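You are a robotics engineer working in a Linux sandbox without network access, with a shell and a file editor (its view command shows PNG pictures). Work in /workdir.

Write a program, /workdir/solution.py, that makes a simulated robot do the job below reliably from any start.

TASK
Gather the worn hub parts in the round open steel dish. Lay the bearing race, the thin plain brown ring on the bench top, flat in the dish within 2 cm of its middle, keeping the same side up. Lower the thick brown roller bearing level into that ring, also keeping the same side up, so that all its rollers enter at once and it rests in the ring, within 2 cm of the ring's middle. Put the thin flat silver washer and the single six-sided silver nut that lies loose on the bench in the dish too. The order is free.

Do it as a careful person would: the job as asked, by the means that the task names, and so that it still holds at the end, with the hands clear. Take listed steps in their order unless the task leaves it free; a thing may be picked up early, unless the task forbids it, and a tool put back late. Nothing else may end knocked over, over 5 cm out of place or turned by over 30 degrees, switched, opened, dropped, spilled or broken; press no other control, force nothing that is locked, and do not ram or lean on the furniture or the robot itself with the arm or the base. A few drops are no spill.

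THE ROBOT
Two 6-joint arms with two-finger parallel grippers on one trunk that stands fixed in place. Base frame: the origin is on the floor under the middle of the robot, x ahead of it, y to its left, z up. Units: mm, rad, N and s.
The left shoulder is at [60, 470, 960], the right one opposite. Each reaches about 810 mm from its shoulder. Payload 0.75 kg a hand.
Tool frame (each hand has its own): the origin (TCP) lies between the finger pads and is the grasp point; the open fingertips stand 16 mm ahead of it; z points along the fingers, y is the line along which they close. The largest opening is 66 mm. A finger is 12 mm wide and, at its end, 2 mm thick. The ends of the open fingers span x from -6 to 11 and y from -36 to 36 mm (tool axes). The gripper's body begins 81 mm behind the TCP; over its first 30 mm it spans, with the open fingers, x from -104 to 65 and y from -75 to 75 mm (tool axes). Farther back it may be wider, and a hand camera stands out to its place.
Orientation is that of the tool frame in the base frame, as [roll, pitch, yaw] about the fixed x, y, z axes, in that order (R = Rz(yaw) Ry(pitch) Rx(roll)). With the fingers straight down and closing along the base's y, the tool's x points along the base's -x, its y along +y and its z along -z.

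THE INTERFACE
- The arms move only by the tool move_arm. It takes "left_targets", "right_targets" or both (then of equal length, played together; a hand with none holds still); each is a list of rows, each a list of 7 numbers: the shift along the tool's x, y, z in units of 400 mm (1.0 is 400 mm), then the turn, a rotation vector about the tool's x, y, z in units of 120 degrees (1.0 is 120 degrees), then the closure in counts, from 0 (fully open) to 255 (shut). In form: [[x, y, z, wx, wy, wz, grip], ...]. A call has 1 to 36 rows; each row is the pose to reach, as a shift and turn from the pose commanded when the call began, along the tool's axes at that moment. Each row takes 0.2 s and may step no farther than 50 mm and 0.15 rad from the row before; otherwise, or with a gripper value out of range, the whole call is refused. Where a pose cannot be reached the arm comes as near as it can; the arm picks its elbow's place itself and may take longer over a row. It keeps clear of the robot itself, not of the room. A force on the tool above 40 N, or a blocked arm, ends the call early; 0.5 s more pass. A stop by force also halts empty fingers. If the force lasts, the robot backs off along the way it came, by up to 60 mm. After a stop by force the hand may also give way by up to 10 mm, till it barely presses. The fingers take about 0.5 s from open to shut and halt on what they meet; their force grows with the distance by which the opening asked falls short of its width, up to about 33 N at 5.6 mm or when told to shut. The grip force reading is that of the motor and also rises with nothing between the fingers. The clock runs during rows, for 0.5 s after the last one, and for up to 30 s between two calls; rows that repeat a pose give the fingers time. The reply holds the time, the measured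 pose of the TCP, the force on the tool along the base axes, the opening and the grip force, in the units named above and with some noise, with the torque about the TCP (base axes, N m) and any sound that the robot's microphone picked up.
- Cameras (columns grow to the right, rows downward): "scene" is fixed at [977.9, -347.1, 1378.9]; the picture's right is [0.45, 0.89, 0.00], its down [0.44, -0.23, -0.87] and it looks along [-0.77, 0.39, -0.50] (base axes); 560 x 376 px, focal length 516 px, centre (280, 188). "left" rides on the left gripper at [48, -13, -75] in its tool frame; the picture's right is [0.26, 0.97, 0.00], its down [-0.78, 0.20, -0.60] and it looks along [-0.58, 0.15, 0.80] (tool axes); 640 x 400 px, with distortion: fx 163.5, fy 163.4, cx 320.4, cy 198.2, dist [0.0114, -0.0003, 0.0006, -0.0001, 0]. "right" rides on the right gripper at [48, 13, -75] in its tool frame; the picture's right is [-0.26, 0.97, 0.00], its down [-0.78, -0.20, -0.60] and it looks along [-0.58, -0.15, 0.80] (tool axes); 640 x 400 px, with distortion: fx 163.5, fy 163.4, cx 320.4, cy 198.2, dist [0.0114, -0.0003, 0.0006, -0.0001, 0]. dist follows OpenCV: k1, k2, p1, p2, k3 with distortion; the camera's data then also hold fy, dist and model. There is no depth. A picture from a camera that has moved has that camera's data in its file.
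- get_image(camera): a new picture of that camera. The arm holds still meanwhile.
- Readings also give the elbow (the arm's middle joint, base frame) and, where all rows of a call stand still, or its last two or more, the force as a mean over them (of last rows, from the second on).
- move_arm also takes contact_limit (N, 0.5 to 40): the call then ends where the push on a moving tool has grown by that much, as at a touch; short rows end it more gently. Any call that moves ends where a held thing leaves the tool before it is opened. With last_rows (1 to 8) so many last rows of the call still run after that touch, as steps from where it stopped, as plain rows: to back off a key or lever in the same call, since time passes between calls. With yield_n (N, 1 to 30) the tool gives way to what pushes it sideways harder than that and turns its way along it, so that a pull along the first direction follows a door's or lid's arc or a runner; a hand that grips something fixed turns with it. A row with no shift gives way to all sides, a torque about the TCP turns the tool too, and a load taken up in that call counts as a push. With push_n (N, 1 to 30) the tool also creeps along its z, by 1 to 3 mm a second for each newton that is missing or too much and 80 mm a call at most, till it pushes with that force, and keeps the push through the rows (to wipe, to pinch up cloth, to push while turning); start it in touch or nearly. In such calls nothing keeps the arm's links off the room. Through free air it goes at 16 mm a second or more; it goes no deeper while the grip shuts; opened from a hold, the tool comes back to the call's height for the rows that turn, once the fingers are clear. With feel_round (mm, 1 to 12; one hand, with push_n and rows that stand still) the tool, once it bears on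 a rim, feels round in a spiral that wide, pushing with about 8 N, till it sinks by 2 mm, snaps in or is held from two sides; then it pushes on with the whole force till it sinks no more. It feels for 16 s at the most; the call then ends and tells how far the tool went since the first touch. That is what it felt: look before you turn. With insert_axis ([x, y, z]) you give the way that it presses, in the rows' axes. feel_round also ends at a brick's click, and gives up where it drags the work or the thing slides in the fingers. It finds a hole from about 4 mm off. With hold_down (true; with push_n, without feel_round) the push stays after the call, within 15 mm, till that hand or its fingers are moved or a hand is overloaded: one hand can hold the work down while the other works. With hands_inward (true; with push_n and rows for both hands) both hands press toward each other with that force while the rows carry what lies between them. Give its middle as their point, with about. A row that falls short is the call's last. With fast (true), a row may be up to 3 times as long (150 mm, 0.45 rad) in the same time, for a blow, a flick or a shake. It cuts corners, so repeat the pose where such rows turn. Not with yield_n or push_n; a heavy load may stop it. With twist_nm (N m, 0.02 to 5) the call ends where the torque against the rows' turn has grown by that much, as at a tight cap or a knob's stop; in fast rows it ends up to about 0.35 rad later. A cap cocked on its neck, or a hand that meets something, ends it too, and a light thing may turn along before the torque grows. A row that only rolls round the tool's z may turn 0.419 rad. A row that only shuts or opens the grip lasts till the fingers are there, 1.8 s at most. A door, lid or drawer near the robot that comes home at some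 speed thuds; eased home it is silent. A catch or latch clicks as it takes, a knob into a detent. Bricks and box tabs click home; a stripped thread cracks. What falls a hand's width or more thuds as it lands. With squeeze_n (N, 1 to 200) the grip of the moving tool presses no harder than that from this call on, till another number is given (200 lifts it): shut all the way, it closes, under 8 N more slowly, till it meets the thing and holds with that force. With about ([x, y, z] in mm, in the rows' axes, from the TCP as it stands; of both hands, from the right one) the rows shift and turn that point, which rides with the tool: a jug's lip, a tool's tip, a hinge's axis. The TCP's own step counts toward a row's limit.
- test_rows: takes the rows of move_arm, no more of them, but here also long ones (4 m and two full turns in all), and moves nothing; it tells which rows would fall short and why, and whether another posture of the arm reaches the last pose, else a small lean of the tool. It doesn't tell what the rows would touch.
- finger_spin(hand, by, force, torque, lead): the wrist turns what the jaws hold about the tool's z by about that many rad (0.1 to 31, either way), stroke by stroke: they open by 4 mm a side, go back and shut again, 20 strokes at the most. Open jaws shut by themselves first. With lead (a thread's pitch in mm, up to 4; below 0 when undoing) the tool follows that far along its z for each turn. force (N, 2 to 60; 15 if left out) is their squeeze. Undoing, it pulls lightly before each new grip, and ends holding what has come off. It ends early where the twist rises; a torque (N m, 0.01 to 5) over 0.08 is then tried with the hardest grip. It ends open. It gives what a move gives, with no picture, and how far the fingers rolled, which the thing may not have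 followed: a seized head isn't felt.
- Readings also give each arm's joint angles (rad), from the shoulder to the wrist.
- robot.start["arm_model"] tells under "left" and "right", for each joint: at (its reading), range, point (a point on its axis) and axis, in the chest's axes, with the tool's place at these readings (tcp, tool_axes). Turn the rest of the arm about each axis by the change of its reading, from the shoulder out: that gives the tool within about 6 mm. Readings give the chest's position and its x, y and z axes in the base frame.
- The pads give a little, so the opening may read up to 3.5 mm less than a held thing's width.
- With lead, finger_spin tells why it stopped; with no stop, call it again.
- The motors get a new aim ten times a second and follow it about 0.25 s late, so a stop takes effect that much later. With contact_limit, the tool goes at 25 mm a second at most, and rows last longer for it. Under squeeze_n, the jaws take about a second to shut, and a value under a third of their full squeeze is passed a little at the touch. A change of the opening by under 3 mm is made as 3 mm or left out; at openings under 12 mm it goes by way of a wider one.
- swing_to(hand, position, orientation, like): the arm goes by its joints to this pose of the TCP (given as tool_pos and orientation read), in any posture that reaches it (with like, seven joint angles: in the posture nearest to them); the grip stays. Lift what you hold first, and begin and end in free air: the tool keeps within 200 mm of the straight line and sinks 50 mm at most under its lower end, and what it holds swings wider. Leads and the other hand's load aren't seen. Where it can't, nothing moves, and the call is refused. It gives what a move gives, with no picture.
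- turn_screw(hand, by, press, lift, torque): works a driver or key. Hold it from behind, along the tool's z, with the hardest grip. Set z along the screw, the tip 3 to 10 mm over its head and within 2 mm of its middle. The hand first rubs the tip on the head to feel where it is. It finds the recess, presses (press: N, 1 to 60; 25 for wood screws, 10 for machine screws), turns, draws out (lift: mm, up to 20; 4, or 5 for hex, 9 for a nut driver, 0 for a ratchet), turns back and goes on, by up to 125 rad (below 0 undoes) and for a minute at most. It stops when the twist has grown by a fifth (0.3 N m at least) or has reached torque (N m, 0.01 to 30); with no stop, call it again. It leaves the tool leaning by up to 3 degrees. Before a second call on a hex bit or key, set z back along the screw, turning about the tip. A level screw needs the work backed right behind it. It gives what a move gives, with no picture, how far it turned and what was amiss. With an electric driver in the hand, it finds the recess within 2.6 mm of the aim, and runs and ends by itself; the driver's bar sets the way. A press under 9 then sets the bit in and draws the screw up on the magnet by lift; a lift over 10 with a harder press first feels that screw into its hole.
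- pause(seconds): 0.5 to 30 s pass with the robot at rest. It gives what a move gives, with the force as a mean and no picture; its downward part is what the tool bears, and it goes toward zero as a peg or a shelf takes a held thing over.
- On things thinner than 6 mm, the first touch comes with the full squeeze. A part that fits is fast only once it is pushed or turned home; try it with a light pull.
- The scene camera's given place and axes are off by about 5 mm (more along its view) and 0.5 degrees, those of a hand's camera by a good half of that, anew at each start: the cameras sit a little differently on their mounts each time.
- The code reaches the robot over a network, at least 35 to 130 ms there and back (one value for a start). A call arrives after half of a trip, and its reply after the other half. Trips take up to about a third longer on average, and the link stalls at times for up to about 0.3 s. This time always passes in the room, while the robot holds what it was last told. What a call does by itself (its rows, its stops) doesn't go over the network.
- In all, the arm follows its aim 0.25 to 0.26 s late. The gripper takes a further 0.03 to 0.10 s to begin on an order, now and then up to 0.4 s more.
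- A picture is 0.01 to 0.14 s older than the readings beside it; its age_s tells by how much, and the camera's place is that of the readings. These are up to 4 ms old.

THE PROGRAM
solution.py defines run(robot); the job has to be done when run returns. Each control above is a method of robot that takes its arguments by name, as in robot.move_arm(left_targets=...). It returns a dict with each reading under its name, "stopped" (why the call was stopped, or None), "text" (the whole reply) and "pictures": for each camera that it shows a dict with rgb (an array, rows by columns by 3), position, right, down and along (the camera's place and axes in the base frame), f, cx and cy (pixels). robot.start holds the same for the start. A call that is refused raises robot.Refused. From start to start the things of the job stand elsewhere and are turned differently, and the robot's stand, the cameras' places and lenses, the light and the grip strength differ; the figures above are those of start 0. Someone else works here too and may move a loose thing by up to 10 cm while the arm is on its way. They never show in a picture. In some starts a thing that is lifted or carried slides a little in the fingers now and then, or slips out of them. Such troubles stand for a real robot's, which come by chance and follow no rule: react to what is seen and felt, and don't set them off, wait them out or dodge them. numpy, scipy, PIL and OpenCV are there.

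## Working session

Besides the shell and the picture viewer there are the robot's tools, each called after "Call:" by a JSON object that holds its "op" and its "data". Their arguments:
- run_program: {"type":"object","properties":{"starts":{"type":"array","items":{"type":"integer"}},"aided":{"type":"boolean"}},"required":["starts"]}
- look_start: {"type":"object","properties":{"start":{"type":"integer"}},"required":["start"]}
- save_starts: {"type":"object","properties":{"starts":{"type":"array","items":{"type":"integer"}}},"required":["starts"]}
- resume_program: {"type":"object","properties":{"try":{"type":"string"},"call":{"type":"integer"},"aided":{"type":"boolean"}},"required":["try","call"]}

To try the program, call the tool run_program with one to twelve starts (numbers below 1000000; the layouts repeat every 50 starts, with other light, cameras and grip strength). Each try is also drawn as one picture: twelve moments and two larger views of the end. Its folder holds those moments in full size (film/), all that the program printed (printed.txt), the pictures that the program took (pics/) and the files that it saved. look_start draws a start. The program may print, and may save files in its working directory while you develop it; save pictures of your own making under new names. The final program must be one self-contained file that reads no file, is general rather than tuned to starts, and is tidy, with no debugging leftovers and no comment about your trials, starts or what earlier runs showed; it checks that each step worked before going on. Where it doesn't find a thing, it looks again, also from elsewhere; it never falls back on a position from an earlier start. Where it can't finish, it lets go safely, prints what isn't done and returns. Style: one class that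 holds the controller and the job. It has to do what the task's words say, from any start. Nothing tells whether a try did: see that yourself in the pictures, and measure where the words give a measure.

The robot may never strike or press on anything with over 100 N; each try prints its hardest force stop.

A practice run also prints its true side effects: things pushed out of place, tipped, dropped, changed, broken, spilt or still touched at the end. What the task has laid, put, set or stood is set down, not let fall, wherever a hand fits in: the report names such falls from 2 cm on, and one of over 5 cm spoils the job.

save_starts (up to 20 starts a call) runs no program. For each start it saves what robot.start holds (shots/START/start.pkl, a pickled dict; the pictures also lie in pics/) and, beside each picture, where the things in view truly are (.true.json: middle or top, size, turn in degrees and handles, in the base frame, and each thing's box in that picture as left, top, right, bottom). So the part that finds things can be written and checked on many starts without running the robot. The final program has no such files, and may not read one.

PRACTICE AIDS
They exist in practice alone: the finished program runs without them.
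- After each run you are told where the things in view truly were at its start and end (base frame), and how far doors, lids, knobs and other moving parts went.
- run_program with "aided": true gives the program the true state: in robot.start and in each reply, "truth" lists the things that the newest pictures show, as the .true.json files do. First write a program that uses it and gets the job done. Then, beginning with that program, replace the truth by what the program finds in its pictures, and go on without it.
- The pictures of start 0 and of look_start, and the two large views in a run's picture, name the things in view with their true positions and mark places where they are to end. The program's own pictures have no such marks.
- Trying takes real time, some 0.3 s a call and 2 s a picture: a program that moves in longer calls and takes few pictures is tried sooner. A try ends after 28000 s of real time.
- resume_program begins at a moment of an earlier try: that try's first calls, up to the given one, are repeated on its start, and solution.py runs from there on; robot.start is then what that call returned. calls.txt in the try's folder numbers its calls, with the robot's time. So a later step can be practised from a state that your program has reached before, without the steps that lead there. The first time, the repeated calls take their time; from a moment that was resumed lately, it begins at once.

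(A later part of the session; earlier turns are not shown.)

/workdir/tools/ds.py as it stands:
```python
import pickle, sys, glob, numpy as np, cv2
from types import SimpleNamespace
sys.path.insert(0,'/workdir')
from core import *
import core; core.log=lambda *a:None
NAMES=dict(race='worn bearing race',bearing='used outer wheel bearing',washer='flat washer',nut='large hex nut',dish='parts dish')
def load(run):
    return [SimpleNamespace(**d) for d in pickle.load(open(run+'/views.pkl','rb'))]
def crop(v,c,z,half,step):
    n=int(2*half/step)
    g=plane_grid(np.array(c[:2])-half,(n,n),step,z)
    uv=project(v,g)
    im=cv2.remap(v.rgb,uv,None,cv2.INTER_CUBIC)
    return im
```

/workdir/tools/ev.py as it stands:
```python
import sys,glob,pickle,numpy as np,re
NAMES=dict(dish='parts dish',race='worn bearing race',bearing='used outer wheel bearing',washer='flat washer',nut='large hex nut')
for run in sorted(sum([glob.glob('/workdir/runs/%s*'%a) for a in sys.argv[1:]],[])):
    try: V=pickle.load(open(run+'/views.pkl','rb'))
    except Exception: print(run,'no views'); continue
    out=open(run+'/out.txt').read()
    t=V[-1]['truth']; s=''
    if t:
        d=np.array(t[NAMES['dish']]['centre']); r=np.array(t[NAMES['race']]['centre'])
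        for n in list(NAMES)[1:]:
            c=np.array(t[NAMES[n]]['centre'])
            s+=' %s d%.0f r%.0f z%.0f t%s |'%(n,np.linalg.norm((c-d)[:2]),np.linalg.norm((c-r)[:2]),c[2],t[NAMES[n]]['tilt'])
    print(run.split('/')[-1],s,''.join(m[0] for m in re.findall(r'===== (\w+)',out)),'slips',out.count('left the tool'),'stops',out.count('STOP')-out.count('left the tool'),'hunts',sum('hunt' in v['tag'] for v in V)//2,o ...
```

Call:
{"op": "run_program", "data": {"starts": [200,201,202,203,204,205,206,207,208,209], "aided": true}}

```text
start 200: the program ran to its end; ended at 197 s after 113 calls; force stops 0; side effects: none; picture: runs/035_start200/film.png
truly, at the start (base frame, mm): worn bearing race middle [333.0, 105.0, 907.0], turned -114.0 degrees; dish top [530.0, -3.0, 914.0], turned 25.0 degrees; used outer wheel bearing middle [338.0, -158.0, 908.0], turned -13.0 degrees; flat washer middle [385.0, 13.0, 901.0], turned 57.0 degrees; parts dish middle [530.0, -3.0, 921.0], turned 25.0 degrees; large hex nut middle [370.0, -100.0, 905.0], turned -90.0 degrees; hand ratchet middle [550.0, 318.0, 910.0], turned -90.0 degrees
truly, at the end (base frame, mm): worn bearing race middle [528.0, -4.0, 921.0], turned -150.0 degrees; dish top [531.0, -3.0, 914.0], turned 26.0 degrees; used outer wheel bearing middle [528.0, -4.0, 926.0], turned 12.0 degrees; flat washer middle [572.0, 22.0, 915.0], turned 57.0 degrees; parts dish middle [531.0, -3.0, 921.0], turned 26.0 degrees; large hex nut middle [566.0, -40.0, 919.0], turned -45.0 degrees; grease brush middle [399.0, 463.0, 904.0], turned -89.0 degrees; hand ratchet middle [550.0, 318.0, 910.0], turned -90.0 degrees; red shop rag middle [430.0, 629.0, 903.0], its own corners [[311.0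, 744.0, 901.0], [316.0, 517.0, 901.0], [549.0, 518.0, 901.0], [550.0, 744.0, 901.0]], 97% lying open; short socket middle [610.0, -495.0, 917.0], turned -139.0 degrees; short socket middle [618.0, -474.0, 918.0], turned -35.0 degrees; short socket middle [604.0, -516.0, 917.0], turned -107.0 degrees; short socket middle [624.0, -450.0, 918.0], turned -109.0 degrees; short socket middle [633.0, -424.0, 918.0], turned -105.0 degrees; short socket middle [641.0, -396.0, 918.0], turned -103.0 degrees; socket tray middle [654.0, -418.0, 919.0], turned -105.0 degrees
truly, parts that move: universal joint head turns from -28 (shut) to 28 (open) degrees: 13 at the start, 13 to 13 on the way, 13 at the end; hand ratchet reverse lever turns from -30 (shut) to 30 (open) degrees: -30 at the start, -30 to -30 on the way, -30 at the end; cordless ratchet trigger slides from 0 (shut) to 4 (open) mm: -0 at the start, -0 to -0 on the way, -0 at the end; hand ratchet drive square turns from 0 (shut) to 360 (open) degrees: -0 at the start, -0 to -0 on the way, -0 at the end; cordless ratchet reverse lever turns from -30 (shut) to 30 (open) degrees: -30 at the start, -30 to -30 on the way, -30 at the end; cordless ratchet drive square turns from 0 (shut) to 360 (open) degrees: 0 at the start, 0 to 0 on the way, 0 at the end
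All parts are in the dish.

start 201: the program ran to its end; ended at 224 s after 126 calls; force stops 0; side effects: none; picture: runs/035_start201/film.png
truly, at the start (base frame, mm): worn bearing race middle [498.0, 2.0, 907.0], turned 44.0 degrees; dish top [519.0, -144.0, 914.0], turned -175.0 degrees; used outer wheel bearing middle [471.0, -275.0, 908.0], turned -37.0 degrees; flat washer middle [384.0, -27.0, 901.0], turned -93.0 degrees; parts dish middle [519.0, -144.0, 921.0], turned -175.0 degrees; large hex nut middle [370.0, -200.0, 905.0], turned -90.0 degrees; red shop rag middle [430.0, 529.0, 903.0], its own corners [[311.0, 644.0, 901.0], [316.0, 417.0, 901.0], [549.0, 418.0, 901.0], [550.0, 644.0, 901.0]], 97% lying open; grease brush middle [399.0, 363.0, 904.0], turned -89.0 degrees; hub dust cap middle [610.0, 530.0, 920.0], turned -90.0 degrees; hand ratchet drive square middle [550.0, 310.0, 921.0], turned to -0.0 degrees (shut 0.0, open 360.0); hand ratchet reverse lever middle [546.0, 281.0, 919.0], turned to -30.0 degrees (shut -30.0, open 30.0); hub dust cap middle [630.0, 620.0, 920.0], turned -90.0 degrees; cordless ratchet drive square middle [680.0, 350.0, 931.0], turned to 0.0 degrees (shut 0.0, open 360.0); hand ratchet middle [550.0, 218.0, 910.0], turned -90.0 degrees; cordless ratchet middle [680.0, 239.0, 921.0], turned 100.0 degrees; cordless ratchet trigger middle [680.0, 190.0, 946.0], slid to -0.0 (shut 0.0, open 4.0)
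truly, at the end (base frame, mm): worn bearing race middle [533.0, -140.0, 921.0], turned 34.0 degrees; dish top [519.0, -144.0, 914.0], turned -175.0 degrees; used outer wheel bearing middle [533.0, -140.0, 926.0], turned -26.0 degrees; flat washer middle [476.0, -154.0, 915.0], turned -118.0 degrees; parts dish middle [519.0, -144.0, 921.0], turned -175.0 degrees; large hex nut middle [508.0, -187.0, 919.0], turned -48.0 degrees; grease brush middle [399.0, 363.0, 904.0], turned -89.0 degrees; red shop rag middle [430.0, 529.0, 903.0], its own corners [[311.0, 644.0, 901.0], [316.0, 417.0, 901.0], [549.0, 418.0, 901.0], [550.0, 644.0, 901.0]], 97% lying open; hand ratchet drive square middle [550.0, 310.0, 921.0], turned to -0.0 degrees (shut 0.0, open 360.0); hand ratchet reverse lever middle [546.0, 281.0, 919.0], turned to -30.0 degrees (shut -30.0, open 30.0); hand ratchet middle [550.0, 218.0, 910.0], turned -90.0 degrees; hub dust cap middle [610.0, 530.0, 920.0], turned -90.0 degrees; short socket middle [641.0, -496.0, 918.0], turned -103.0 degrees; short socket middle [633.0, -524.0, 918.0], turned -105.0 degrees; short socket middle [610.0, -595.0, 917.0], turned -139.0 degrees; cordless ratchet drive square middle [680.0, 350.0, 931.0], turned to 0.0 degrees (shut 0.0, open 360.0)
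truly, parts that move: hand ratchet drive square turns from 0 (shut) to 360 (open) degrees: -0 at the start, -0 to -0 on the way, -0 at the end; hand ratchet reverse lever turns from -30 (shut) to 30 (open) degrees: -30 at the start, -30 to -30 on the way, -30 at the end; cordless ratchet drive square turns from 0 (shut) to 360 (open) degrees: 0 at the start, 0 to 0 on the way, 0 at the end; cordless ratchet trigger slides from 0 (shut) to 4 (open) mm: -0 at the start, -0 to -0 on the way, -0 at the end; cordless ratchet reverse lever turns from -30 (shut) to 30 (open) degrees: -30 at the start, -30 to -30 on the way, -30 at the end
All parts are in the dish.

start 202: the program ran to its end; ended at 294 s after 167 calls; force stops 0; side effects: none; picture: runs/035_start202/film.png
truly, at the start (base frame, mm): worn bearing race middle [306.0, -47.0, 907.0], turned -133.0 degrees; dish top [470.0, -67.0, 914.0], turned -98.0 degrees; used outer wheel bearing middle [368.0, -375.0, 908.0], turned 6.0 degrees; flat washer middle [272.0, -154.0, 901.0], turned 35.0 degrees; parts dish middle [470.0, -67.0, 921.0], turned -98.0 degrees; large hex nut middle [320.0, -200.0, 905.0], turned -90.0 degrees; red shop rag middle [380.0, 529.0, 903.0], its own corners [[261.0, 644.0, 901.0], [266.0, 417.0, 901.0], [499.0, 418.0, 901.0], [500.0, 644.0, 901.0]], 97% lying open; grease brush middle [349.0, 363.0, 904.0], turned -89.0 degrees; hub dust cap middle [560.0, 530.0, 920.0], turned -90.0 degrees; hand ratchet reverse lever middle [496.0, 281.0, 919.0], turned to -30.0 degrees (shut -30.0, open 30.0); hub dust cap middle [580.0, 620.0, 920.0], turned -90.0 degrees; hand ratchet middle [500.0, 218.0, 910.0], turned -90.0 degrees; cordless ratchet drive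 square middle [630.0, 350.0, 931.0], turned to 0.0 degrees (shut 0.0, open 360.0); short socket middle [591.0, -496.0, 918.0], turned -103.0 degrees; short socket middle [583.0, -524.0, 918.0], turned -105.0 degrees; deep socket middle [658.0, -421.0, 935.0], turned 95.0 degrees
truly, at the end (base frame, mm): worn bearing race middle [484.0, -65.0, 921.0], turned -155.0 degrees; dish top [470.0, -67.0, 914.0], turned -99.0 degrees; used outer wheel bearing middle [484.0, -65.0, 926.0], turned 33.0 degrees; flat washer middle [439.0, -98.0, 915.0], turned 29.0 degrees; parts dish middle [470.0, -67.0, 921.0], turned -99.0 degrees; large hex nut middle [472.0, -17.0, 919.0], turned -32.0 degrees; grease brush middle [349.0, 363.0, 904.0], turned -89.0 degrees; hand ratchet drive square middle [500.0, 310.0, 921.0], turned to -0.0 degrees (shut 0.0, open 360.0); hand ratchet reverse lever middle [496.0, 281.0, 919.0], turned to -30.0 degrees (shut -30.0, open 30.0); hand ratchet middle [500.0, 218.0, 910.0], turned -90.0 degrees; short socket middle [591.0, -496.0, 918.0], turned -103.0 degrees; short socket middle [583.0, -524.0, 918.0], turned -105.0 degrees; short socket middle [574.0, -550.0, 918.0], turned -109.0 degrees; socket tray middle [604.0, -518.0, 919.0], turned -105.0 degrees; deep socket middle [636.0, -488.0, 935.0], turned -83.0 degrees; deep socket middle [628.0, -515.0, 935.0], turned -113.0 degrees
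truly, parts that move: hand ratchet reverse lever turns from -30 (shut) to 30 (open) degrees: -30 at the start, -30 to -30 on the way, -30 at the end; cordless ratchet drive square turns from 0 (shut) to 360 (open) degrees: 0 at the start, 0 to 0 on the way, 0 at the end; hand ratchet drive square turns from 0 (shut) to 360 (open) degrees: -0 at the start, -0 to -0 on the way, -0 at the end; cordless ratchet trigger slides from 0 (shut) to 4 (open) mm: -0 at the start, -0 to -0 on the way, -0 at the end; cordless ratchet reverse lever turns from -30 (shut) to 30 (open) degrees: -30 at the start, -30 to -30 on the way, -30 at the end
All parts are in the dish.

start 203: the program ran to its end; ended at 175 s after 107 calls; force stops 0; side effects: none; picture: runs/035_start203/film.png
truly, at the start (base frame, mm): worn bearing race middle [414.0, 53.0, 907.0], turned 3.0 degrees; dish top [478.0, -98.0, 914.0], turned 17.0 degrees; used outer wheel bearing middle [378.0, -250.0, 908.0], turned 122.0 degrees; flat washer middle [279.0, -129.0, 901.0], turned 150.0 degrees; parts dish middle [478.0, -98.0, 921.0], turned 17.0 degrees; large hex nut middle [320.0, -150.0, 905.0], turned -90.0 degrees; grease brush middle [348.0, 413.0, 904.0], turned -89.0 degrees; red shop rag middle [380.0, 579.0, 903.0], its own corners [[261.0, 694.0, 901.0], [266.0, 467.0, 901.0], [499.0, 468.0, 901.0], [500.0, 694.0, 901.0]], 97% lying open; hub dust cap middle [560.0, 580.0, 920.0], turned -90.0 degrees; cordless ratchet drive square middle [630.0, 400.0, 931.0], turned to 0.0 degrees (shut 0.0, open 360.0); hand ratchet middle [500.0, 268.0, 910.0], turned -90.0 degrees; cordless ratchet reverse lever middle [626.0, 369.0, 929.0], turned to -30.0 degrees (shut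 -30.0, open 30.0); hub dust cap middle [580.0, 670.0, 920.0], turned -90.0 degrees; cordless ratchet middle [630.0, 289.0, 921.0], turned 100.0 degrees; cordless ratchet trigger middle [630.0, 240.0, 946.0], slid to -0.0 (shut 0.0, open 4.0); short socket middle [591.0, -446.0, 918.0], turned -103.0 degrees
truly, at the end (base frame, mm): worn bearing race middle [489.0, -88.0, 921.0], turned -5.0 degrees; dish top [478.0, -98.0, 914.0], turned 17.0 degrees; used outer wheel bearing middle [489.0, -88.0, 926.0], turned 129.0 degrees; parts dish middle [478.0, -98.0, 921.0], turned 17.0 degrees; large hex nut middle [437.0, -97.0, 919.0], turned -116.0 degrees; grease brush middle [348.0, 413.0, 904.0], turned -89.0 degrees; hand ratchet drive square middle [500.0, 360.0, 921.0], turned to -0.0 degrees (shut 0.0, open 360.0); hand ratchet reverse lever middle [496.0, 331.0, 919.0], turned to -30.0 degrees (shut -30.0, open 30.0); red shop rag middle [380.0, 579.0, 903.0], its own corners [[261.0, 694.0, 901.0], [266.0, 467.0, 901.0], [499.0, 468.0, 901.0], [500.0, 694.0, 901.0]], 97% lying open; hand ratchet middle [500.0, 268.0, 910.0], turned -90.0 degrees; short socket middle [583.0, -474.0, 918.0], turned -105.0 degrees; short socket middle [575.0, -500.0, 918.0], turned -109.0 degrees; short socket middle [591.0, -446.0, 918.0], turned -103.0 degrees; short socket middle [568.0, -524.0, 918.0], turned -35.0 degrees; socket tray middle [604.0, -468.0, 919.0], turned -105.0 degrees; deep socket middle [619.0, -492.0, 935.0], turned -85.0 degrees
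truly, parts that move: cordless ratchet drive square turns from 0 (shut) to 360 (open) degrees: 0 at the start, 0 to 0 on the way, 0 at the end; cordless ratchet reverse lever turns from -30 (shut) to 30 (open) degrees: -30 at the start, -30 to -30 on the way, -30 at the end; cordless ratchet trigger slides from 0 (shut) to 4 (open) mm: -0 at the start, -0 to -0 on the way, -0 at the end; hand ratchet reverse lever turns from -30 (shut) to 30 (open) degrees: -30 at the start, -30 to -30 on the way, -30 at the end; hand ratchet drive square turns from 0 (shut) to 360 (open) degrees: -0 at the start, -0 to -0 on the way, -0 at the end
All parts are in the dish.

start 204: the program ran to its end; ended at 176 s after 112 calls; force stops 1, the hardest at 40 N; side effects: none; picture: runs/035_start204/film.png
truly, at the start (base frame, mm): worn bearing race middle [500.0, 160.0, 907.0], turned -90.0 degrees; dish top [583.0, 12.0, 914.0], turned 116.0 degrees; used outer wheel bearing middle [532.0, -249.0, 908.0], turned -83.0 degrees; flat washer middle [386.0, 111.0, 901.0], turned -29.0 degrees; parts dish middle [583.0, 12.0, 921.0], turned 116.0 degrees; large hex nut middle [420.0, -50.0, 905.0], turned -90.0 degrees
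truly, at the end (base frame, mm): worn bearing race middle [582.0, 3.0, 921.0], turned -38.0 degrees; dish top [581.0, 12.0, 914.0], turned 113.0 degrees; used outer wheel bearing middle [582.0, 3.0, 927.0], turned -25.0 degrees; flat washer middle [552.0, 44.0, 915.0], turned -31.0 degrees; parts dish middle [581.0, 12.0, 921.0], turned 113.0 degrees; large hex nut middle [619.0, 36.0, 919.0], turned -18.0 degrees; short socket middle [649.0, -486.0, 917.0], turned -131.0 degrees; short socket middle [654.0, -466.0, 917.0], turned -107.0 degrees; short socket middle [643.0, -506.0, 917.0], turned -111.0 degrees; short socket middle [660.0, -445.0, 917.0], turned -139.0 degrees; short socket middle [668.0, -424.0, 918.0], turned -35.0 degrees; short socket middle [675.0, -400.0, 918.0], turned -109.0 degrees; short socket middle [683.0, -374.0, 918.0], turned -105.0 degrees; short socket middle [691.0, -346.0, 918.0], turned -103.0 degrees; socket tray middle [704.0, -368.0, 919.0], turned -105.0 degrees; deep socket middle [719.0, -392.0, 935.0], turned -85.0 degrees
truly, parts that move: cordless ratchet trigger slides from 0 (shut) to 4 (open) mm: -0 at the start, -0 to -0 on the way, -0 at the end; hand ratchet reverse lever turns from -30 (shut) to 30 (open) degrees: -30 at the start, -30 to -30 on the way, -30 at the end; hand ratchet drive square turns from 0 (shut) to 360 (open) degrees: -0 at the start, -0 to -0 on the way, -0 at the end; universal joint head turns from -28 (shut) to 28 (open) degrees: 13 at the start, 13 to 13 on the way, 13 at the end
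All parts are in the dish.

start 205: the program ran to its end; ended at 545 s after 297 calls; force stops 15, the hardest at 51 N; side effects: none; picture: runs/035_start205/film.png
truly, at the start (base frame, mm): worn bearing race middle [468.0, 108.0, 907.0], turned -122.0 degrees; dish top [457.0, -48.0, 914.0], turned 83.0 degrees; used outer wheel bearing middle [355.0, -248.0, 908.0], turned 155.0 degrees; flat washer middle [316.0, 82.0, 901.0], turned 87.0 degrees; parts dish middle [457.0, -48.0, 921.0], turned 83.0 degrees; large hex nut middle [320.0, -100.0, 905.0], turned -90.0 degrees; hand ratchet middle [500.0, 318.0, 910.0], turned -90.0 degrees; short socket middle [591.0, -396.0, 918.0], turned -103.0 degrees; short socket middle [583.0, -424.0, 918.0], turned -105.0 degrees; battery pack middle [630.0, 199.0, 921.0], turned 97.0 degrees; deep socket middle [658.0, -321.0, 935.0], turned 95.0 degrees; short socket middle [575.0, -450.0, 918.0], turned -109.0 degrees; deep socket middle [664.0, -300.0, 935.0], turned 15.0 degrees; deep socket middle [652.0, -342.0, 935.0], turned 25.0 degrees; deep socket middle [669.0, -280.0, 935.0], turned 45.0 degrees; deep socket middle [644.0, -364.0, 935.0], turned 65.0 degrees
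truly, at the end (base frame, mm): worn bearing race middle [470.0, -37.0, 921.0], turned -150.0 degrees; dish top [457.0, -47.0, 914.0], turned 84.0 degrees; used outer wheel bearing middle [470.0, -36.0, 926.0], turned -175.0 degrees; parts dish middle [457.0, -47.0, 921.0], turned 84.0 degrees; grease brush middle [348.0, 463.0, 904.0], turned -89.0 degrees; hand ratchet drive square middle [500.0, 410.0, 921.0], turned to -0.0 degrees (shut 0.0, open 360.0); hand ratchet middle [500.0, 318.0, 910.0], turned -90.0 degrees; red shop rag middle [380.0, 629.0, 903.0], its own corners [[261.0, 744.0, 901.0], [266.0, 517.0, 901.0], [499.0, 518.0, 901.0], [500.0, 744.0, 901.0]], 97% lying open; short socket middle [560.0, -495.0, 917.0], turned -139.0 degrees; short socket middle [568.0, -474.0, 918.0], turned -35.0 degrees; short socket middle [575.0, -450.0, 918.0], turned -109.0 degrees; short socket middle [554.0, -516.0, 917.0], turned -107.0 degrees; short socket middle [583.0, -424.0, 918.0], turned -105.0 degrees; short socket middle [591.0, -396.0, 918.0], turned -103.0 degrees; cordless ratchet trigger middle [630.0, 290.0, 946.0], slid to -0.0 (shut 0.0, open 4.0); cordless ratchet middle [630.0, 339.0, 921.0], turned 100.0 degrees
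truly, parts that move: universal joint head turns from -28 (shut) to 28 (open) degrees: 13 at the start, 13 to 13 on the way, 13 at the end; hand ratchet drive square turns from 0 (shut) to 360 (open) degrees: -0 at the start, -0 to -0 on the way, -0 at the end; hand ratchet reverse lever turns from -30 (shut) to 30 (open) degrees: -30 at the start, -30 to -30 on the way, -30 at the end; cordless ratchet trigger slides from 0 (shut) to 4 (open) mm: -0 at the start, -0 to -0 on the way, -0 at the end; cordless ratchet reverse lever turns from -30 (shut) to 30 (open) degrees: -30 at the start, -30 to -30 on the way, -30 at the end; cordless ratchet drive square turns from 0 (shut) to 360 (open) degrees: 0 at the start, 0 to 0 on the way, 0 at the end
All parts are in the dish.

start 206: the program ran to its end; ended at 385 s after 183 calls; force stops 0; side effects: none; picture: runs/035_start206/film.png
truly, at the start (base frame, mm): worn bearing race middle [436.0, 7.0, 907.0], turned 79.0 degrees; dish top [488.0, -136.0, 914.0], turned -162.0 degrees; used outer wheel bearing middle [461.0, -410.0, 908.0], turned -106.0 degrees; flat washer middle [320.0, -74.0, 901.0], turned -48.0 degrees; parts dish middle [488.0, -136.0, 921.0], turned -162.0 degrees; large hex nut middle [370.0, -200.0, 905.0], turned -90.0 degrees; red shop rag middle [430.0, 529.0, 903.0], its own corners [[311.0, 644.0, 901.0], [316.0, 417.0, 901.0], [549.0, 418.0, 901.0], [550.0, 644.0, 901.0]], 97% lying open; grease brush middle [398.0, 363.0, 904.0], turned -89.0 degrees; hub dust cap middle [610.0, 530.0, 920.0], turned -90.0 degrees; hand ratchet reverse lever middle [546.0, 281.0, 919.0], turned to -30.0 degrees (shut -30.0, open 30.0); hub dust cap middle [630.0, 620.0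, 920.0], turned -90.0 degrees; hand ratchet middle [550.0, 218.0, 910.0], turned -90.0 degrees
truly, at the end (base frame, mm): worn bearing race middle [500.0, -141.0, 921.0], turned 72.0 degrees; dish top [489.0, -136.0, 914.0], turned -162.0 degrees; used outer wheel bearing middle [500.0, -141.0, 926.0], turned -40.0 degrees; parts dish middle [489.0, -136.0, 921.0], turned -162.0 degrees; grease brush middle [398.0, 363.0, 904.0], turned -89.0 degrees; red shop rag middle [430.0, 529.0, 903.0], its own corners [[311.0, 644.0, 901.0], [316.0, 417.0, 901.0], [549.0, 418.0, 901.0], [550.0, 644.0, 901.0]], 97% lying open; hand ratchet drive square middle [550.0, 310.0, 921.0], turned to -0.0 degrees (shut 0.0, open 360.0); hand ratchet reverse lever middle [546.0, 281.0, 919.0], turned to -30.0 degrees (shut -30.0, open 30.0); hand ratchet middle [550.0, 218.0, 910.0], turned -90.0 degrees; short socket middle [641.0, -496.0, 918.0], turned -103.0 degrees; short socket middle [633.0, -524.0, 918.0], turned -105.0 degrees; short socket middle [610.0, -595.0, 917.0], turned -139.0 degrees; cordless ratchet drive square middle [680.0, 350.0, 931.0], turned to 0.0 degrees (shut 0.0, open 360.0); cordless ratchet reverse lever middle [676.0, 319.0, 929.0], turned to -30.0 degrees (shut -30.0, open 30.0); socket tray middle [654.0, -518.0, 919.0], turned -105.0 degrees; deep socket middle [678.0, -515.0, 935.0], turned -113.0 degrees
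truly, parts that move: hand ratchet reverse lever turns from -30 (shut) to 30 (open) degrees: -30 at the start, -30 to -30 on the way, -30 at the end; hand ratchet drive square turns from 0 (shut) to 360 (open) degrees: -0 at the start, -0 to -0 on the way, -0 at the end; cordless ratchet trigger slides from 0 (shut) to 4 (open) mm: -0 at the start, -0 to -0 on the way, -0 at the end; cordless ratchet reverse lever turns from -30 (shut) to 30 (open) degrees: -30 at the start, -30 to -30 on the way, -30 at the end; cordless ratchet drive square turns from 0 (shut) to 360 (open) degrees: 0 at the start, 0 to 0 on the way, 0 at the end
All parts are in the dish.

start 207: the program ran to its end; ended at 242 s after 144 calls; force stops 0; side effects: none; picture: runs/035_start207/film.png
truly, at the start (base frame, mm): worn bearing race middle [359.0, 43.0, 907.0], turned 1.0 degrees; dish top [460.0, -80.0, 914.0], turned -90.0 degrees; used outer wheel bearing middle [331.0, -320.0, 908.0], turned 83.0 degrees; flat washer middle [287.0, -108.0, 901.0], turned 148.0 degrees; parts dish middle [460.0, -80.0, 921.0], turned -90.0 degrees; large hex nut middle [320.0, -150.0, 905.0], turned -90.0 degrees; grease brush middle [349.0, 413.0, 904.0], turned -89.0 degrees; red shop rag middle [380.0, 579.0, 903.0], its own corners [[261.0, 694.0, 901.0], [266.0, 467.0, 901.0], [499.0, 468.0, 901.0], [500.0, 694.0, 901.0]], 97% lying open; hub dust cap middle [560.0, 580.0, 920.0], turned -90.0 degrees; cordless ratchet drive square middle [630.0, 400.0, 931.0], turned to 0.0 degrees (shut 0.0, open 360.0); hand ratchet middle [500.0, 268.0, 910.0], turned -90.0 degrees; cordless ratchet reverse lever middle [626.0, 369.0, 929.0], turned to -30.0 degrees (shut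 -30.0, open 30.0); hub dust cap middle [580.0, 670.0, 920.0], turned -90.0 degrees; cordless ratchet middle [630.0, 289.0, 921.0], turned 100.0 degrees; cordless ratchet trigger middle [630.0, 240.0, 946.0], slid to -0.0 (shut 0.0, open 4.0); short socket middle [591.0, -446.0, 918.0], turned -103.0 degrees
truly, at the end (base frame, mm): worn bearing race middle [469.0, -70.0, 921.0], turned -7.0 degrees; dish top [460.0, -80.0, 914.0], turned -90.0 degrees; used outer wheel bearing middle [469.0, -70.0, 926.0], turned 101.0 degrees; parts dish middle [460.0, -80.0, 921.0], turned -90.0 degrees; large hex nut middle [474.0, -124.0, 919.0], turned -32.0 degrees; hand ratchet drive square middle [500.0, 360.0, 921.0], turned to -0.0 degrees (shut 0.0, open 360.0); hand ratchet reverse lever middle [496.0, 331.0, 919.0], turned to -30.0 degrees (shut -30.0, open 30.0); red shop rag middle [380.0, 579.0, 903.0], its own corners [[261.0, 694.0, 901.0], [266.0, 467.0, 901.0], [499.0, 468.0, 901.0], [500.0, 694.0, 901.0]], 97% lying open; hand ratchet middle [500.0, 268.0, 910.0], turned -90.0 degrees; short socket middle [583.0, -474.0, 918.0], turned -105.0 degrees; short socket middle [574.0, -500.0, 918.0], turned -109.0 degrees; short socket middle [591.0, -446.0, 918.0], turned -103.0 degrees; short socket middle [568.0, -524.0, 918.0], turned -35.0 degrees; hub dust cap middle [560.0, 580.0, 920.0], turned -90.0 degrees; socket tray middle [604.0, -468.0, 919.0], turned -105.0 degrees; cordless ratchet reverse lever middle [626.0, 369.0, 929.0], turned to -30.0 degrees (shut -30.0, open 30.0)
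truly, parts that move: cordless ratchet drive square turns from 0 (shut) to 360 (open) degrees: 0 at the start, 0 to 0 on the way, 0 at the end; cordless ratchet reverse lever turns from -30 (shut) to 30 (open) degrees: -30 at the start, -30 to -30 on the way, -30 at the end; cordless ratchet trigger slides from 0 (shut) to 4 (open) mm: -0 at the start, -0 to -0 on the way, -0 at the end; hand ratchet drive square turns from 0 (shut) to 360 (open) degrees: -0 at the start, -0 to -0 on the way, -0 at the end; hand ratchet reverse lever turns from -30 (shut) to 30 (open) degrees: -30 at the start, -30 to -30 on the way, -30 at the end
All parts are in the dish.

start 208: the program ran to its end; ended at 163 s after 101 calls; force stops 0; side effects: none; picture: runs/035_start208/film.png
truly, at the start (base frame, mm): worn bearing race middle [336.0, 223.0, 907.0], turned -2.0 degrees; dish top [460.0, 120.0, 914.0], turned -90.0 degrees; used outer wheel bearing middle [434.0, -30.0, 908.0], turned -54.0 degrees; flat washer middle [271.0, 134.0, 901.0], turned 102.0 degrees; parts dish middle [460.0, 120.0, 921.0], turned -90.0 degrees; large hex nut middle [320.0, 50.0, 905.0], turned -90.0 degrees; hand ratchet middle [500.0, 468.0, 910.0], turned -90.0 degrees; short socket middle [591.0, -246.0, 918.0], turned -103.0 degrees; short socket middle [583.0, -274.0, 918.0], turned -105.0 degrees; battery pack middle [630.0, 349.0, 921.0], turned 97.0 degrees; short socket middle [574.0, -300.0, 918.0], turned -109.0 degrees; deep socket middle [658.0, -171.0, 935.0], turned 95.0 degrees; deep socket middle [652.0, -192.0, 935.0], turned 25.0 degrees; deep socket middle [644.0, -214.0, 935.0], turned 65.0 degrees; deep socket middle [664.0, -150.0, 935.0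], turned 15.0 degrees; deep socket middle [669.0, -130.0, 935.0], turned 45.0 degrees
truly, at the end (base frame, mm): worn bearing race middle [462.0, 108.0, 921.0], turned -3.0 degrees; dish top [460.0, 120.0, 914.0], turned -90.0 degrees; used outer wheel bearing middle [463.0, 108.0, 926.0], turned -43.0 degrees; flat washer middle [438.0, 159.0, 915.0], turned 106.0 degrees; parts dish middle [460.0, 120.0, 921.0], turned -90.0 degrees; large hex nut middle [509.0, 119.0, 919.0], turned -58.0 degrees; hand ratchet middle [500.0, 468.0, 910.0], turned -90.0 degrees; short socket middle [543.0, -406.0, 917.0], turned -111.0 degrees; short socket middle [549.0, -386.0, 917.0], turned -131.0 degrees; short socket middle [554.0, -366.0, 917.0], turned -107.0 degrees; short socket middle [560.0, -345.0, 917.0], turned -139.0 degrees; short socket middle [568.0, -324.0, 918.0], turned -35.0 degrees; short socket middle [574.0, -300.0, 918.0], turned -109.0 degrees; cordless ratchet trigger middle [630.0, 440.0, 946.0], slid to -0.0 (shut 0.0, open 4.0); short socket middle [583.0, -274.0, 918.0], turned -105.0 degrees; battery pack middle [630.0, 349.0, 921.0], turned 97.0 degrees
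truly, parts that move: cordless ratchet trigger slides from 0 (shut) to 4 (open) mm: -0 at the start, -0 to -0 on the way, -0 at the end; hand ratchet reverse lever turns from -30 (shut) to 30 (open) degrees: -30 at the start, -30 to -30 on the way, -30 at the end
All parts are in the dish.

start 209: the program ran to its end; ended at 209 s after 129 calls; force stops 0; side effects: none; picture: runs/035_start209/film.png
truly, at the start (base frame, mm): worn bearing race middle [472.0, -30.0, 907.0], turned -123.0 degrees; dish top [426.0, -183.0, 914.0], turned 177.0 degrees; used outer wheel bearing middle [444.0, -315.0, 908.0], turned -64.0 degrees; flat washer middle [268.0, -96.0, 901.0], turned -47.0 degrees; parts dish middle [426.0, -183.0, 921.0], turned 177.0 degrees; large hex nut middle [320.0, -200.0, 905.0], turned -90.0 degrees; red shop rag middle [380.0, 529.0, 903.0], its own corners [[261.0, 644.0, 901.0], [266.0, 417.0, 901.0], [499.0, 418.0, 901.0], [500.0, 644.0, 901.0]], 97% lying open; grease brush middle [349.0, 363.0, 904.0], turned -89.0 degrees; hand ratchet drive square middle [500.0, 310.0, 921.0], turned to -0.0 degrees (shut 0.0, open 360.0); hub dust cap middle [560.0, 530.0, 920.0], turned -90.0 degrees; hub dust cap middle [580.0, 620.0, 920.0], turned -90.0 degrees; hand ratchet middle [500.0, 218.0, 910.0], turned -90.0 degrees; cordless ratchet drive square middle [630.0, 350.0, 931.0], turned to 0.0 degrees (shut 0.0, open 360.0); short socket middle [591.0, -496.0, 918.0], turned -103.0 degrees; deep socket middle [658.0, -421.0, 935.0], turned 95.0 degrees; deep socket middle [668.0, -380.0, 935.0], turned 45.0 degrees
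truly, at the end (base frame, mm): worn bearing race middle [425.0, -173.0, 921.0], turned -128.0 degrees; dish top [426.0, -183.0, 914.0], turned 176.0 degrees; used outer wheel bearing middle [425.0, -173.0, 926.0], turned -67.0 degrees; parts dish middle [426.0, -183.0, 921.0], turned 176.0 degrees; grease brush middle [349.0, 363.0, 904.0], turned -89.0 degrees; red shop rag middle [380.0, 529.0, 903.0], its own corners [[261.0, 644.0, 901.0], [266.0, 417.0, 901.0], [499.0, 418.0, 901.0], [500.0, 644.0, 901.0]], 97% lying open; hand ratchet drive square middle [500.0, 310.0, 921.0], turned to -0.0 degrees (shut 0.0, open 360.0); hand ratchet reverse lever middle [496.0, 281.0, 919.0], turned to -30.0 degrees (shut -30.0, open 30.0); hand ratchet middle [500.0, 218.0, 910.0], turned -90.0 degrees; hub dust cap middle [560.0, 530.0, 920.0], turned -90.0 degrees; short socket middle [591.0, -496.0, 918.0], turned -103.0 degrees; short socket middle [583.0, -524.0, 918.0], turned -105.0 degrees; short socket middle [574.0, -550.0, 918.0], turned -109.0 degrees; short socket middle [568.0, -574.0, 918.0], turned -35.0 degrees; cordless ratchet drive square middle [630.0, 350.0, 931.0], turned to 0.0 degrees (shut 0.0, open 360.0); short socket middle [560.0, -595.0, 917.0], turned -139.0 degrees
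truly, parts that move: hand ratchet drive square turns from 0 (shut) to 360 (open) degrees: -0 at the start, -0 to -0 on the way, -0 at the end; cordless ratchet drive square turns from 0 (shut) to 360 (open) degrees: 0 at the start, 0 to 0 on the way, 0 at the end; hand ratchet reverse lever turns from -30 (shut) to 30 (open) degrees: -30 at the start, -30 to -30 on the way, -30 at the end; cordless ratchet trigger slides from 0 (shut) to 4 (open) mm: -0 at the start, -0 to -0 on the way, -0 at the end; cordless ratchet reverse lever turns from -30 (shut) to 30 (open) degrees: -30 at the start, -30 to -30 on the way, -30 at the end
All parts are in the dish.
```

```bash
cd /workdir && python3 tools/ev.py 035; for k in 204 205; do echo == $k; grep -B2 -A1 STOP runs/035_start$k/out.txt | grep -E "STOP| to | nu " | sed 's/  */ /g' | cut -c1-170 | head -24; done; echo; grep -E "=====|HUNT|plan|closed" runs/035_start205/out.txt | sed 's/array//; s/  */ /g' | cut -c1-110
```

```text
035_start200  race d3 r0 z921 t0 | bearing d3 r0 z926 t0 | washer d48 r51 z915 t0 | nut d51 r52 z919 t0 | wnrb slips 0 stops 0 hunts 0 All parts are in the dish.
035_start201  race d15 r0 z921 t0 | bearing d15 r0 z926 t0 | washer d44 r59 z915 t0 | nut d44 r53 z919 t0 | wwwnrb slips 1 stops 0 hunts 1 All parts are in the dish.
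035_start202  race d14 r0 z921 t0 | bearing d14 r0 z926 t1 | washer d44 r56 z915 t0 | nut d50 r49 z919 t0 | wwnrrbb slips 3 stops 0 hunts 5 All parts are in the dish.
035_start203  race d15 r0 z921 t0 | bearing d15 r0 z926 t1 | washer d43 r58 z915 t0 | nut d41 r53 z919 t0 | wnrb slips 0 stops 0 hunts 0 All parts are in the dish.
035_start204  race d9 r0 z921 t0 | bearing d9 r0 z927 t1 | washer d43 r51 z915 t0 | nut d45 r50 z919 t0 | wnrb slips 0 stops 1 hunts 0 All parts are in the dish.
035_start205  race d16 r0 z921 t0 | bearing d17 r1 z926 t1 | washer d43 r59 z915 t0 | nut d44 r58 z919 t0 | wnrrrrrbbrrb slips 3 stops 15 hunts 21 All parts are in the dish.
035_start206  race d12 r0 z921 t0 | bearing d12 r0 z926 t1 | washer d47 r46 z915 t0 | nut d52 r43 z919 t0 | wnrbbb slips 1 stops 0 hunts 12 All parts are in the dish.
035_start207  race d13 r0 z921 t0 | bearing d13 r0 z926 t1 | washer d40 r53 z915 t0 | nut d46 r54 z919 t0 | wwnrbb slips 2 stops 0 hunts 2 All parts are in the dish.
035_start208  race d12 r0 z921 t0 | bearing d12 r1 z926 t2 | washer d45 r56 z915 t0 | nut d49 r48 z919 t0 | wnrb slips 0 stops 0 hunts 0 All parts are in the dish.
035_start209  race d10 r0 z921 t0 | bearing d10 r0 z926 t2 | washer d44 r54 z915 t180 | nut d51 r50 z919 t0 | wwnrb slips 1 stops 0 hunts 1 All parts are in the dish.
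== 204
 STOP 51 move_arm stopped in row 4 (left hand): the force on the tool passed its limit at 40 N (the readings are from after the stop); the commanded pose is now the measu
 51 t86 l to [617.2 37.5 947.1] err [ 0.4 -0.2 0.2] [-0.2 0.3 0.2] el 0.67 F [-6 7 -2] w 17.9 32.8
== 205
 69 t119 r to [ 330. -400. 1100.] err [-1.9 1.2 -0.6] [-0.3 -0.1 -0.1] el 1.86 F [10 5 5] w 65.5 0.2
 STOP 70 move_arm stopped in row 24 (left hand): the force on the tool passed its limit at 42 N (the readings are from after the stop); the commanded pose is now the meas
 70 t125 l to [ 421.3 -2.9 1040. ] err [ -70.2 100.5 -137.8] [30.5 23.1 2.4] el 0.49 F [-9 12 -4] w 65.8 0.1
 STOP 71 move_arm stopped in row 4 (left hand): the force on the tool passed its limit at 40 N (the readings are from after the stop); the commanded pose is now the measu
 71 t126 l to [ 421.3 -2.9 1040. ] err [ -74.8 105.9 -136.9] [32.5 24.3 3.2] el 0.50 F [-6 9 -2] w 65.8 0.1
 STOP 72 move_arm stopped in row 5 (left hand): the force on the tool passed its limit at 46 N (the readings are from after the stop); the commanded pose is now the measu
 72 t128 l to [ 421.3 -2.9 1040. ] err [ -78.7 110.8 -135.9] [34.7 25.7 3.7] el 0.45 F [ 1 -2 -3] w 65.8 0.1
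 STOP 74 move_arm stopped in row 3 (left hand): the force on the tool passed its limit at 40 N (the readings are from after the stop); the commanded pose is now the measu
 74 t130 l to [ 449.6 20.1 1040. ] err [-108. 91.3 -136.4] [44.6 10.6 43.3] el 0.45 F [ 12 -14 6] w 65.5 0.0
 STOP 75 move_arm stopped in row 3 (left hand): the force on the tool passed its limit at 40 N (the readings are from after the stop); the commanded pose is now the measu
 75 t131 l to [ 449.6 20.1 1040. ] err [-107.5 91.4 -136.6] [44.3 10.6 41.6] el 0.48 F [-11 15 -4] w 65.8 0.1
 STOP 76 move_arm stopped in row 4 (left hand): the force on the tool passed its limit at 40 N (the readings are from after the stop); the commanded pose is now the measu
 76 t132 l to [ 449.6 20.1 1040. ] err [-107.7 93.5 -137.9] [44.8 11.7 34.6] el 0.47 F [ 12 -12 4] w 65.5 0.0
 STOP 82 move_arm stopped in row 3 (left hand): the force on the tool passed its limit at 40 N (the readings are from after the stop); the commanded pose is now the measu
 82 t152 l to [ 457.4 2.8 1040. ] err [-186.1 61.2 -134.8] [ 27.1 40.7 -54.4] el 0.46 F [ 13 -20 7] w 65.5 0.0
 STOP 83 move_arm stopped in row 3 (left hand): the force on the tool passed its limit at 40 N (the readings are from after the stop); the commanded pose is now the measu
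 83 t153 l to [ 457.4 2.8 1040. ] err [-186.3 61.3 -135. ] [ 27.3 40.6 -53.3] el 0.47 F [-2 0 1] w 65.5 0.0
 STOP 84 move_arm stopped in row 3 (left hand): the force on the tool passed its limit at 40 N (the readings are from after the stop); the commanded pose is now the measu
 84 t154 l to [ 457.4 2.8 1040. ] err [-184.7 63.7 -135.1] [ 27.3 41.5 -49.4] el 0.49 F [-3 4 -1] w 65.5 0.0
 STOP 86 move_arm stopped in row 6 (left hand): the force on the tool passed its limit at 46 N (the readings are from after the stop); the commanded pose is now the measu
 86 t156 l to [ 485.6 28.4 1040. ] err [-210.8 40.9 -132.6] [ 38.6 28.4 -10.3] el 0.47 F [-3 2 0] w 65.3 0.0
 STOP 87 move_arm stopped in row 5 (left hand): the force on the tool passed its limit at 51 N (the readings are from after the stop); the commanded pose is now the measu
 87 t158 l to [ 485.6 28.4 1040. ] err [-207.6 42.6 -131. ] [ 37.3 29.6 -11.1] el 0.47 F [-10 15 -7] w 62.4 0.1
 STOP 88 move_arm stopped in row 4 (left hand): the force on the tool passed its limit at 50 N (the readings are from after the stop); the commanded pose is now the measu

 HUNT dish [479.6 -46.3 900. ] 0 TRUE [457.0, -48.0, 921.0] 0 [900.0, 942.0]
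 ===== washer 1 False
 plan washer 7.41 ('right', ([20., 6.]), '0.9 4.6')
 closed 24.40 8.90 [-3.9 3.1 2.4]
 ===== nut 1 False
 plan nut 11.61 ('right', ([6., 6.]), '0.2 11.5')
 closed 20.50 21.20 [-1.1 -0.4 -0.4]
 ===== race 1 False
 HUNT race [449.5 120.5 900. ] 0 TRUE [468.0, 108.0, 907.0] 0 [900.0, 914.0]
 ===== race 2 False
 plan race 5.50 ('right', ([39., 39.]), '2.6 2.9')
 ===== race 3 False
 plan race 7.08 ('right', ([45., 45.]), '2.2 4.9')
 closed 6.20 21.20 [ 0.4 -1.2 -0.9]
 HUNT race [446.9 121.6 900. ] 0 TRUE [468.0, 114.0, 907.0] 0 [900.0, 914.0]
 ===== race 4 False
 plan race 5.34 ('right', ([39., 39.]), '2.6 2.8')
 ===== race 5 False
 plan race 7.63 ('right', ([45., 45.]), '2.9 4.8')
 closed 7.30 20.90 [-0.1 0.6 0.7]
 ===== bearing 1 False
 plan bearing 1.05 ('right', ([20., 20.]), '0.5 0.5')
 closed 55.40 21.00 [ 0.5 -0.3 0.1]
 HUNT bearing [496.3 -38.1 923.3] 21 TRUE [473.0, -42.0, 929.0] 17 [910.0, 949.0]
 ===== bearing 6 True
 plan bearing inf None
 plan bearing 8.42 ('right', ([6., 6.]), '3.4 5.0')
 closed 55.60 21.10 [2. 1. 0.1]
 ===== race 7 False
 plan race 3.73 ('right', ([20., 20.]), '0.6 3.2')
 closed 6.20 20.80 [0.7 0.7 1.4]
 HUNT race [495.8 -35.2 914. ] 0 TRUE [475.0, -37.0, 921.0] 0 [914.0, 928.0]
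 ===== race 8 False
 plan race 3.75 ('right', ([20., 20.]), '0.6 3.2')
 closed 6.80 20.40 [-2.5 1.8 -1.3]
 ===== bearing 2 False
 plan bearing 1.05 ('right', ([20., 20.]), '0.5 0.5')
 closed 55.40 20.70 [ 0.1 0.2 -0. ]
```

```bash
cd /workdir && sed 's/  */ /g' runs/035_start205/out.txt | cut -c1-170 | head -48; grep -n " look l" runs/035_start205/out.txt | head -5; sed -n '/ 69 t119/,/ 70 t125/p' runs/035_start205/out.txt | cut -c1-400; cat tools/v.py
```

```text
 2 t2 r to [ 330. -190. 1110.] err [ 0.3 1.2 -1.6] [-0.3 -0. 0.1] el 1.29 F [1 3 7] w 66.0 0.0
 4 t3 r to [ 420. -190. 1105.] err [-0.3 -0.4 -1.2] [0. 0.2 0. ] el 1.15 F [-15 -10 -9] w 66.0 0.0
 6 t5 r to [ 480. -190. 1085.] err [ 0.2 0.1 -2.3] [-0.1 0.2 -0.1] el 1.27 F [-4 -3 1] w 66.0 0.1
 8 t8 r to [ 330. -400. 1100.] err [-0.1 -1.1 1.6] [-0.2 0.1 -0.1] el 1.77 F [11 5 6] w 66.0 0.1
 9 t10 l to [ 330. 190. 1110.] err [ 2.2 -1.4 -3.4] [0.5 0.3 0.1] el 1.29 F [ 13 -16 12] w 66.0 0.1
 11 t11 l to [ 420. 190. 1105.] err [-1.8 -1.3 1.4] [0.4 0.1 0.2] el 1.13 F [-16 12 -11] w 66.0 0.1
 13 t13 l to [ 480. 190. 1085.] err [ 0.3 -0.5 -3.8] [ 0.3 0.3 -0.3] el 1.27 F [ 7 -6 9] w 66.0 0.0
 15 t16 l to [ 330. 400. 1100.] err [-2. -1.9 -1. ] [ 0.2 -0.1 -0.1] el 1.78 F [11 -4 4] w 66.0 0.1
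 find dish [225. 450.] 0.52 [480.1 -46. 900. ] 0.00
 find race [225. 450.] 0.44 [ 372.8 -248.5 900. ] 0.00
 find bearing [225. 450.] 0.86 [ 370.3 -248. 900. ] 0.00
 find washer [225. 450.] 1.18 [336.1 89.3 900. ] 0.00
 find nut [225. 450.] 1.11 [336.9 -96.3 900. ] 0.00
 16 t32 r to [ 313.8 -94.4 1040. ] err [-0.2 0.3 -1. ] [-0.2 0.3 0.1] el 1.42 F [-10 -14 -8] w 66.0 0.3
 17 look r sup 1778 shift [11.4 -1.4 4.4] twist [-0.3 0.2 0.3] cpu 1.0
 18 t35 r to [ 304.8 -88.5 1040. ] err [-0.3 0.6 0. ] [-0.2 0.1 0. ] el 1.39 F [ -7 -14 -8] w 66.0 0.0
 19 look r sup 1318 shift [11.7 -1. 5.1] twist [-0.2 0.2 0.2] cpu 0.9
 find bearing 7 0.66 [ 370.5 -248.4 900. ] 0.00
 find washer 7 0.67 [336.1 89.4 900. ] 0.00
 find nut 7 1.24 [337.1 -96.3 900. ] 0.00
 find dish 140 0.51 [475.5 -46.3 900. ] 0.00
 find dish 140 0.51 [475.5 -46.3 900. ] 0.00
 20 t39 r to [ 502.6 -112.9 1040. ] err [-0.4 -0.5 0.8] [-0.1 0.1 0.1] el 1.04 F [-10 -7 -2] w 66.0 0.0
 21 look r sup 1271 shift [16.5 0.6 6.5] twist [-0.3 0.2 0.3] cpu 0.9
 22 t42 r to [ 481.9 -88.6 1040. ] err [0.8 0.4 0.2] [ 0.2 -0.1 -0.1] el 1.06 F [ -8 -11 -4] w 66.0 0.2
 23 look r sup 1167 shift [16.6 2.4 5.7] twist [-0.3 0.2 0.2] cpu 1.1
 find washer 7 1.10 [336.3 89.4 900. ] 0.00
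 find dish 140 0.73 [479.6 -46.3 900. ] 0.00
 HUNT dish [479.6 -46.3 900. ] 0 TRUE [457.0, -48.0, 921.0] 0 [900.0, 942.0]
 ===== washer 1 False
 plan washer 7.41 ('right', array([20., 6.]), '0.9 4.6')
 24 t47 r to [ 323. 62.5 1017.4] err [-0.7 0.7 -0.5] [0.4 0.2 0.2] el 0.94 F [-10 -22 -8] w 66.0 0.0
 25 look r sup 661 shift [14.7 4.8 6.4] twist [-0.3 0.2 0.2] cpu 0.7
 find dish 7 0.59 [477.3 -43.7 900. ] 0.00
 find washer 7 1.16 [336.2 89.2 900. ] 0.00
 26 t50 r to [337.3 91.5 945.3] err [ 0.3 -0.5 0.2] [ 0.2 0. -0. ] el 0.90 F [-10 -22 -2] w 66.0 0.1
 27 look r sup 572 shift [14.7 6.4 4.4] twist [-0.4 0.2 0.2] cpu 0.6
 find dish 7 0.27 [471.8 -50.8 900. ] 0.00
 find dish 125 0.27 [352.9 16.1 900. ] 0.00
 find washer 7 1.20 [336.1 89.2 900. ] 0.00
 29 t54 r to [337.2 91.5 921.3] err [ 1. -0.9 -1.7] [-0.1 -0. -0.1] el 0.97 F [4 6 7] w 40.0 0.0
 30 t55 r to [337.2 91.5 913.3] err [ 0.9 -0.7 6.2] [ 0.2 -0.4 -0.1] el 0.98 F [ 6 6 17] w 39.8 0.0
 closed 24.40 8.90 [-3.9 3.1 2.4]
 33 t60 r to [350.8 69. 977.3] err [-0.4 0.1 3.2] [ 0.2 0.1 -0. ] el 0.88 F [-2 -3 -8] w 24.4 9.5
 34 t64 r to [450. -75.8 977.3] err [ 1.3 0.1 -0.3] [-0.1 -0. 0.1] el 1.00 F [-16 -17 -6] w 24.4 10.6
 35 look r sup 886 shift [16.4 4.1 3.8] twist [-0.3 0.3 0.2] cpu 0.6
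 find dish 7 0.75 [476.2 -46.2 900. ] 0.00
 36 t66 r to [450. -75.8 938.3] err [-0.6 2. -1.3] [-0.1 0. -0.2] el 1.10 F [2 2 6] w 24.4 10.3
109:   73 look l sup 0 shift [-33.   23.6  -9.1] twist [-4.2 -9.7 -0.1] cpu 0.7
116:   77 look l sup 20 shift [-33.   23.6  -9.1] twist [-4.2 -9.7 -0.1] cpu 0.6
125:   79 look l sup 14 shift [-33.   23.6  -9.1] twist [-4.2 -9.7 -0.1] cpu 0.9
127:   81 look l sup 0 shift [-33.   23.6  -9.1] twist [-4.2 -9.7 -0.1] cpu 0.3
140:   85 look l sup 0 shift [-33.   23.6  -9.1] twist [-4.2 -9.7 -0.1] cpu 0.3
   69 t119 r to [ 330. -400. 1100.] err [-1.9  1.2 -0.6] [-0.3 -0.1 -0.1] el 1.86 F [10  5  5] w 65.5 0.2
   STOP 70 move_arm stopped in row 24 (left hand): the force on the tool passed its limit at 42 N (the readings are from after the stop); the commanded pose is now the measured one
   70 t125 l to [ 421.3   -2.9 1040. ] err [ -70.2  100.5 -137.8] [30.5 23.1  2.4] el 0.49 F [-9 12 -4] w 65.8 0.1
import sys; sys.path.insert(0,'/workdir/tools')
from ds import *
ims=[]
for a in sys.argv[1:]:
    run,c=a.split(':'); V=load('/workdir/runs/'+run)
    v=[v for v in V if v.call==int(c)][0]
    im=v.rgb.copy(); im[v.mask==0]=im[v.mask==0]//2+np.array([0,0,60],np.uint8); ims.append(np.pad(im,((0,400-im.shape[0]),(0,640-im.shape[1]),(0,0))))
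cv2.imwrite('/tmp/o.png',np.concatenate([np.concatenate(ims[k:k+2],1) for k in range(0,len(ims),2)],0)[...,::-1])
```

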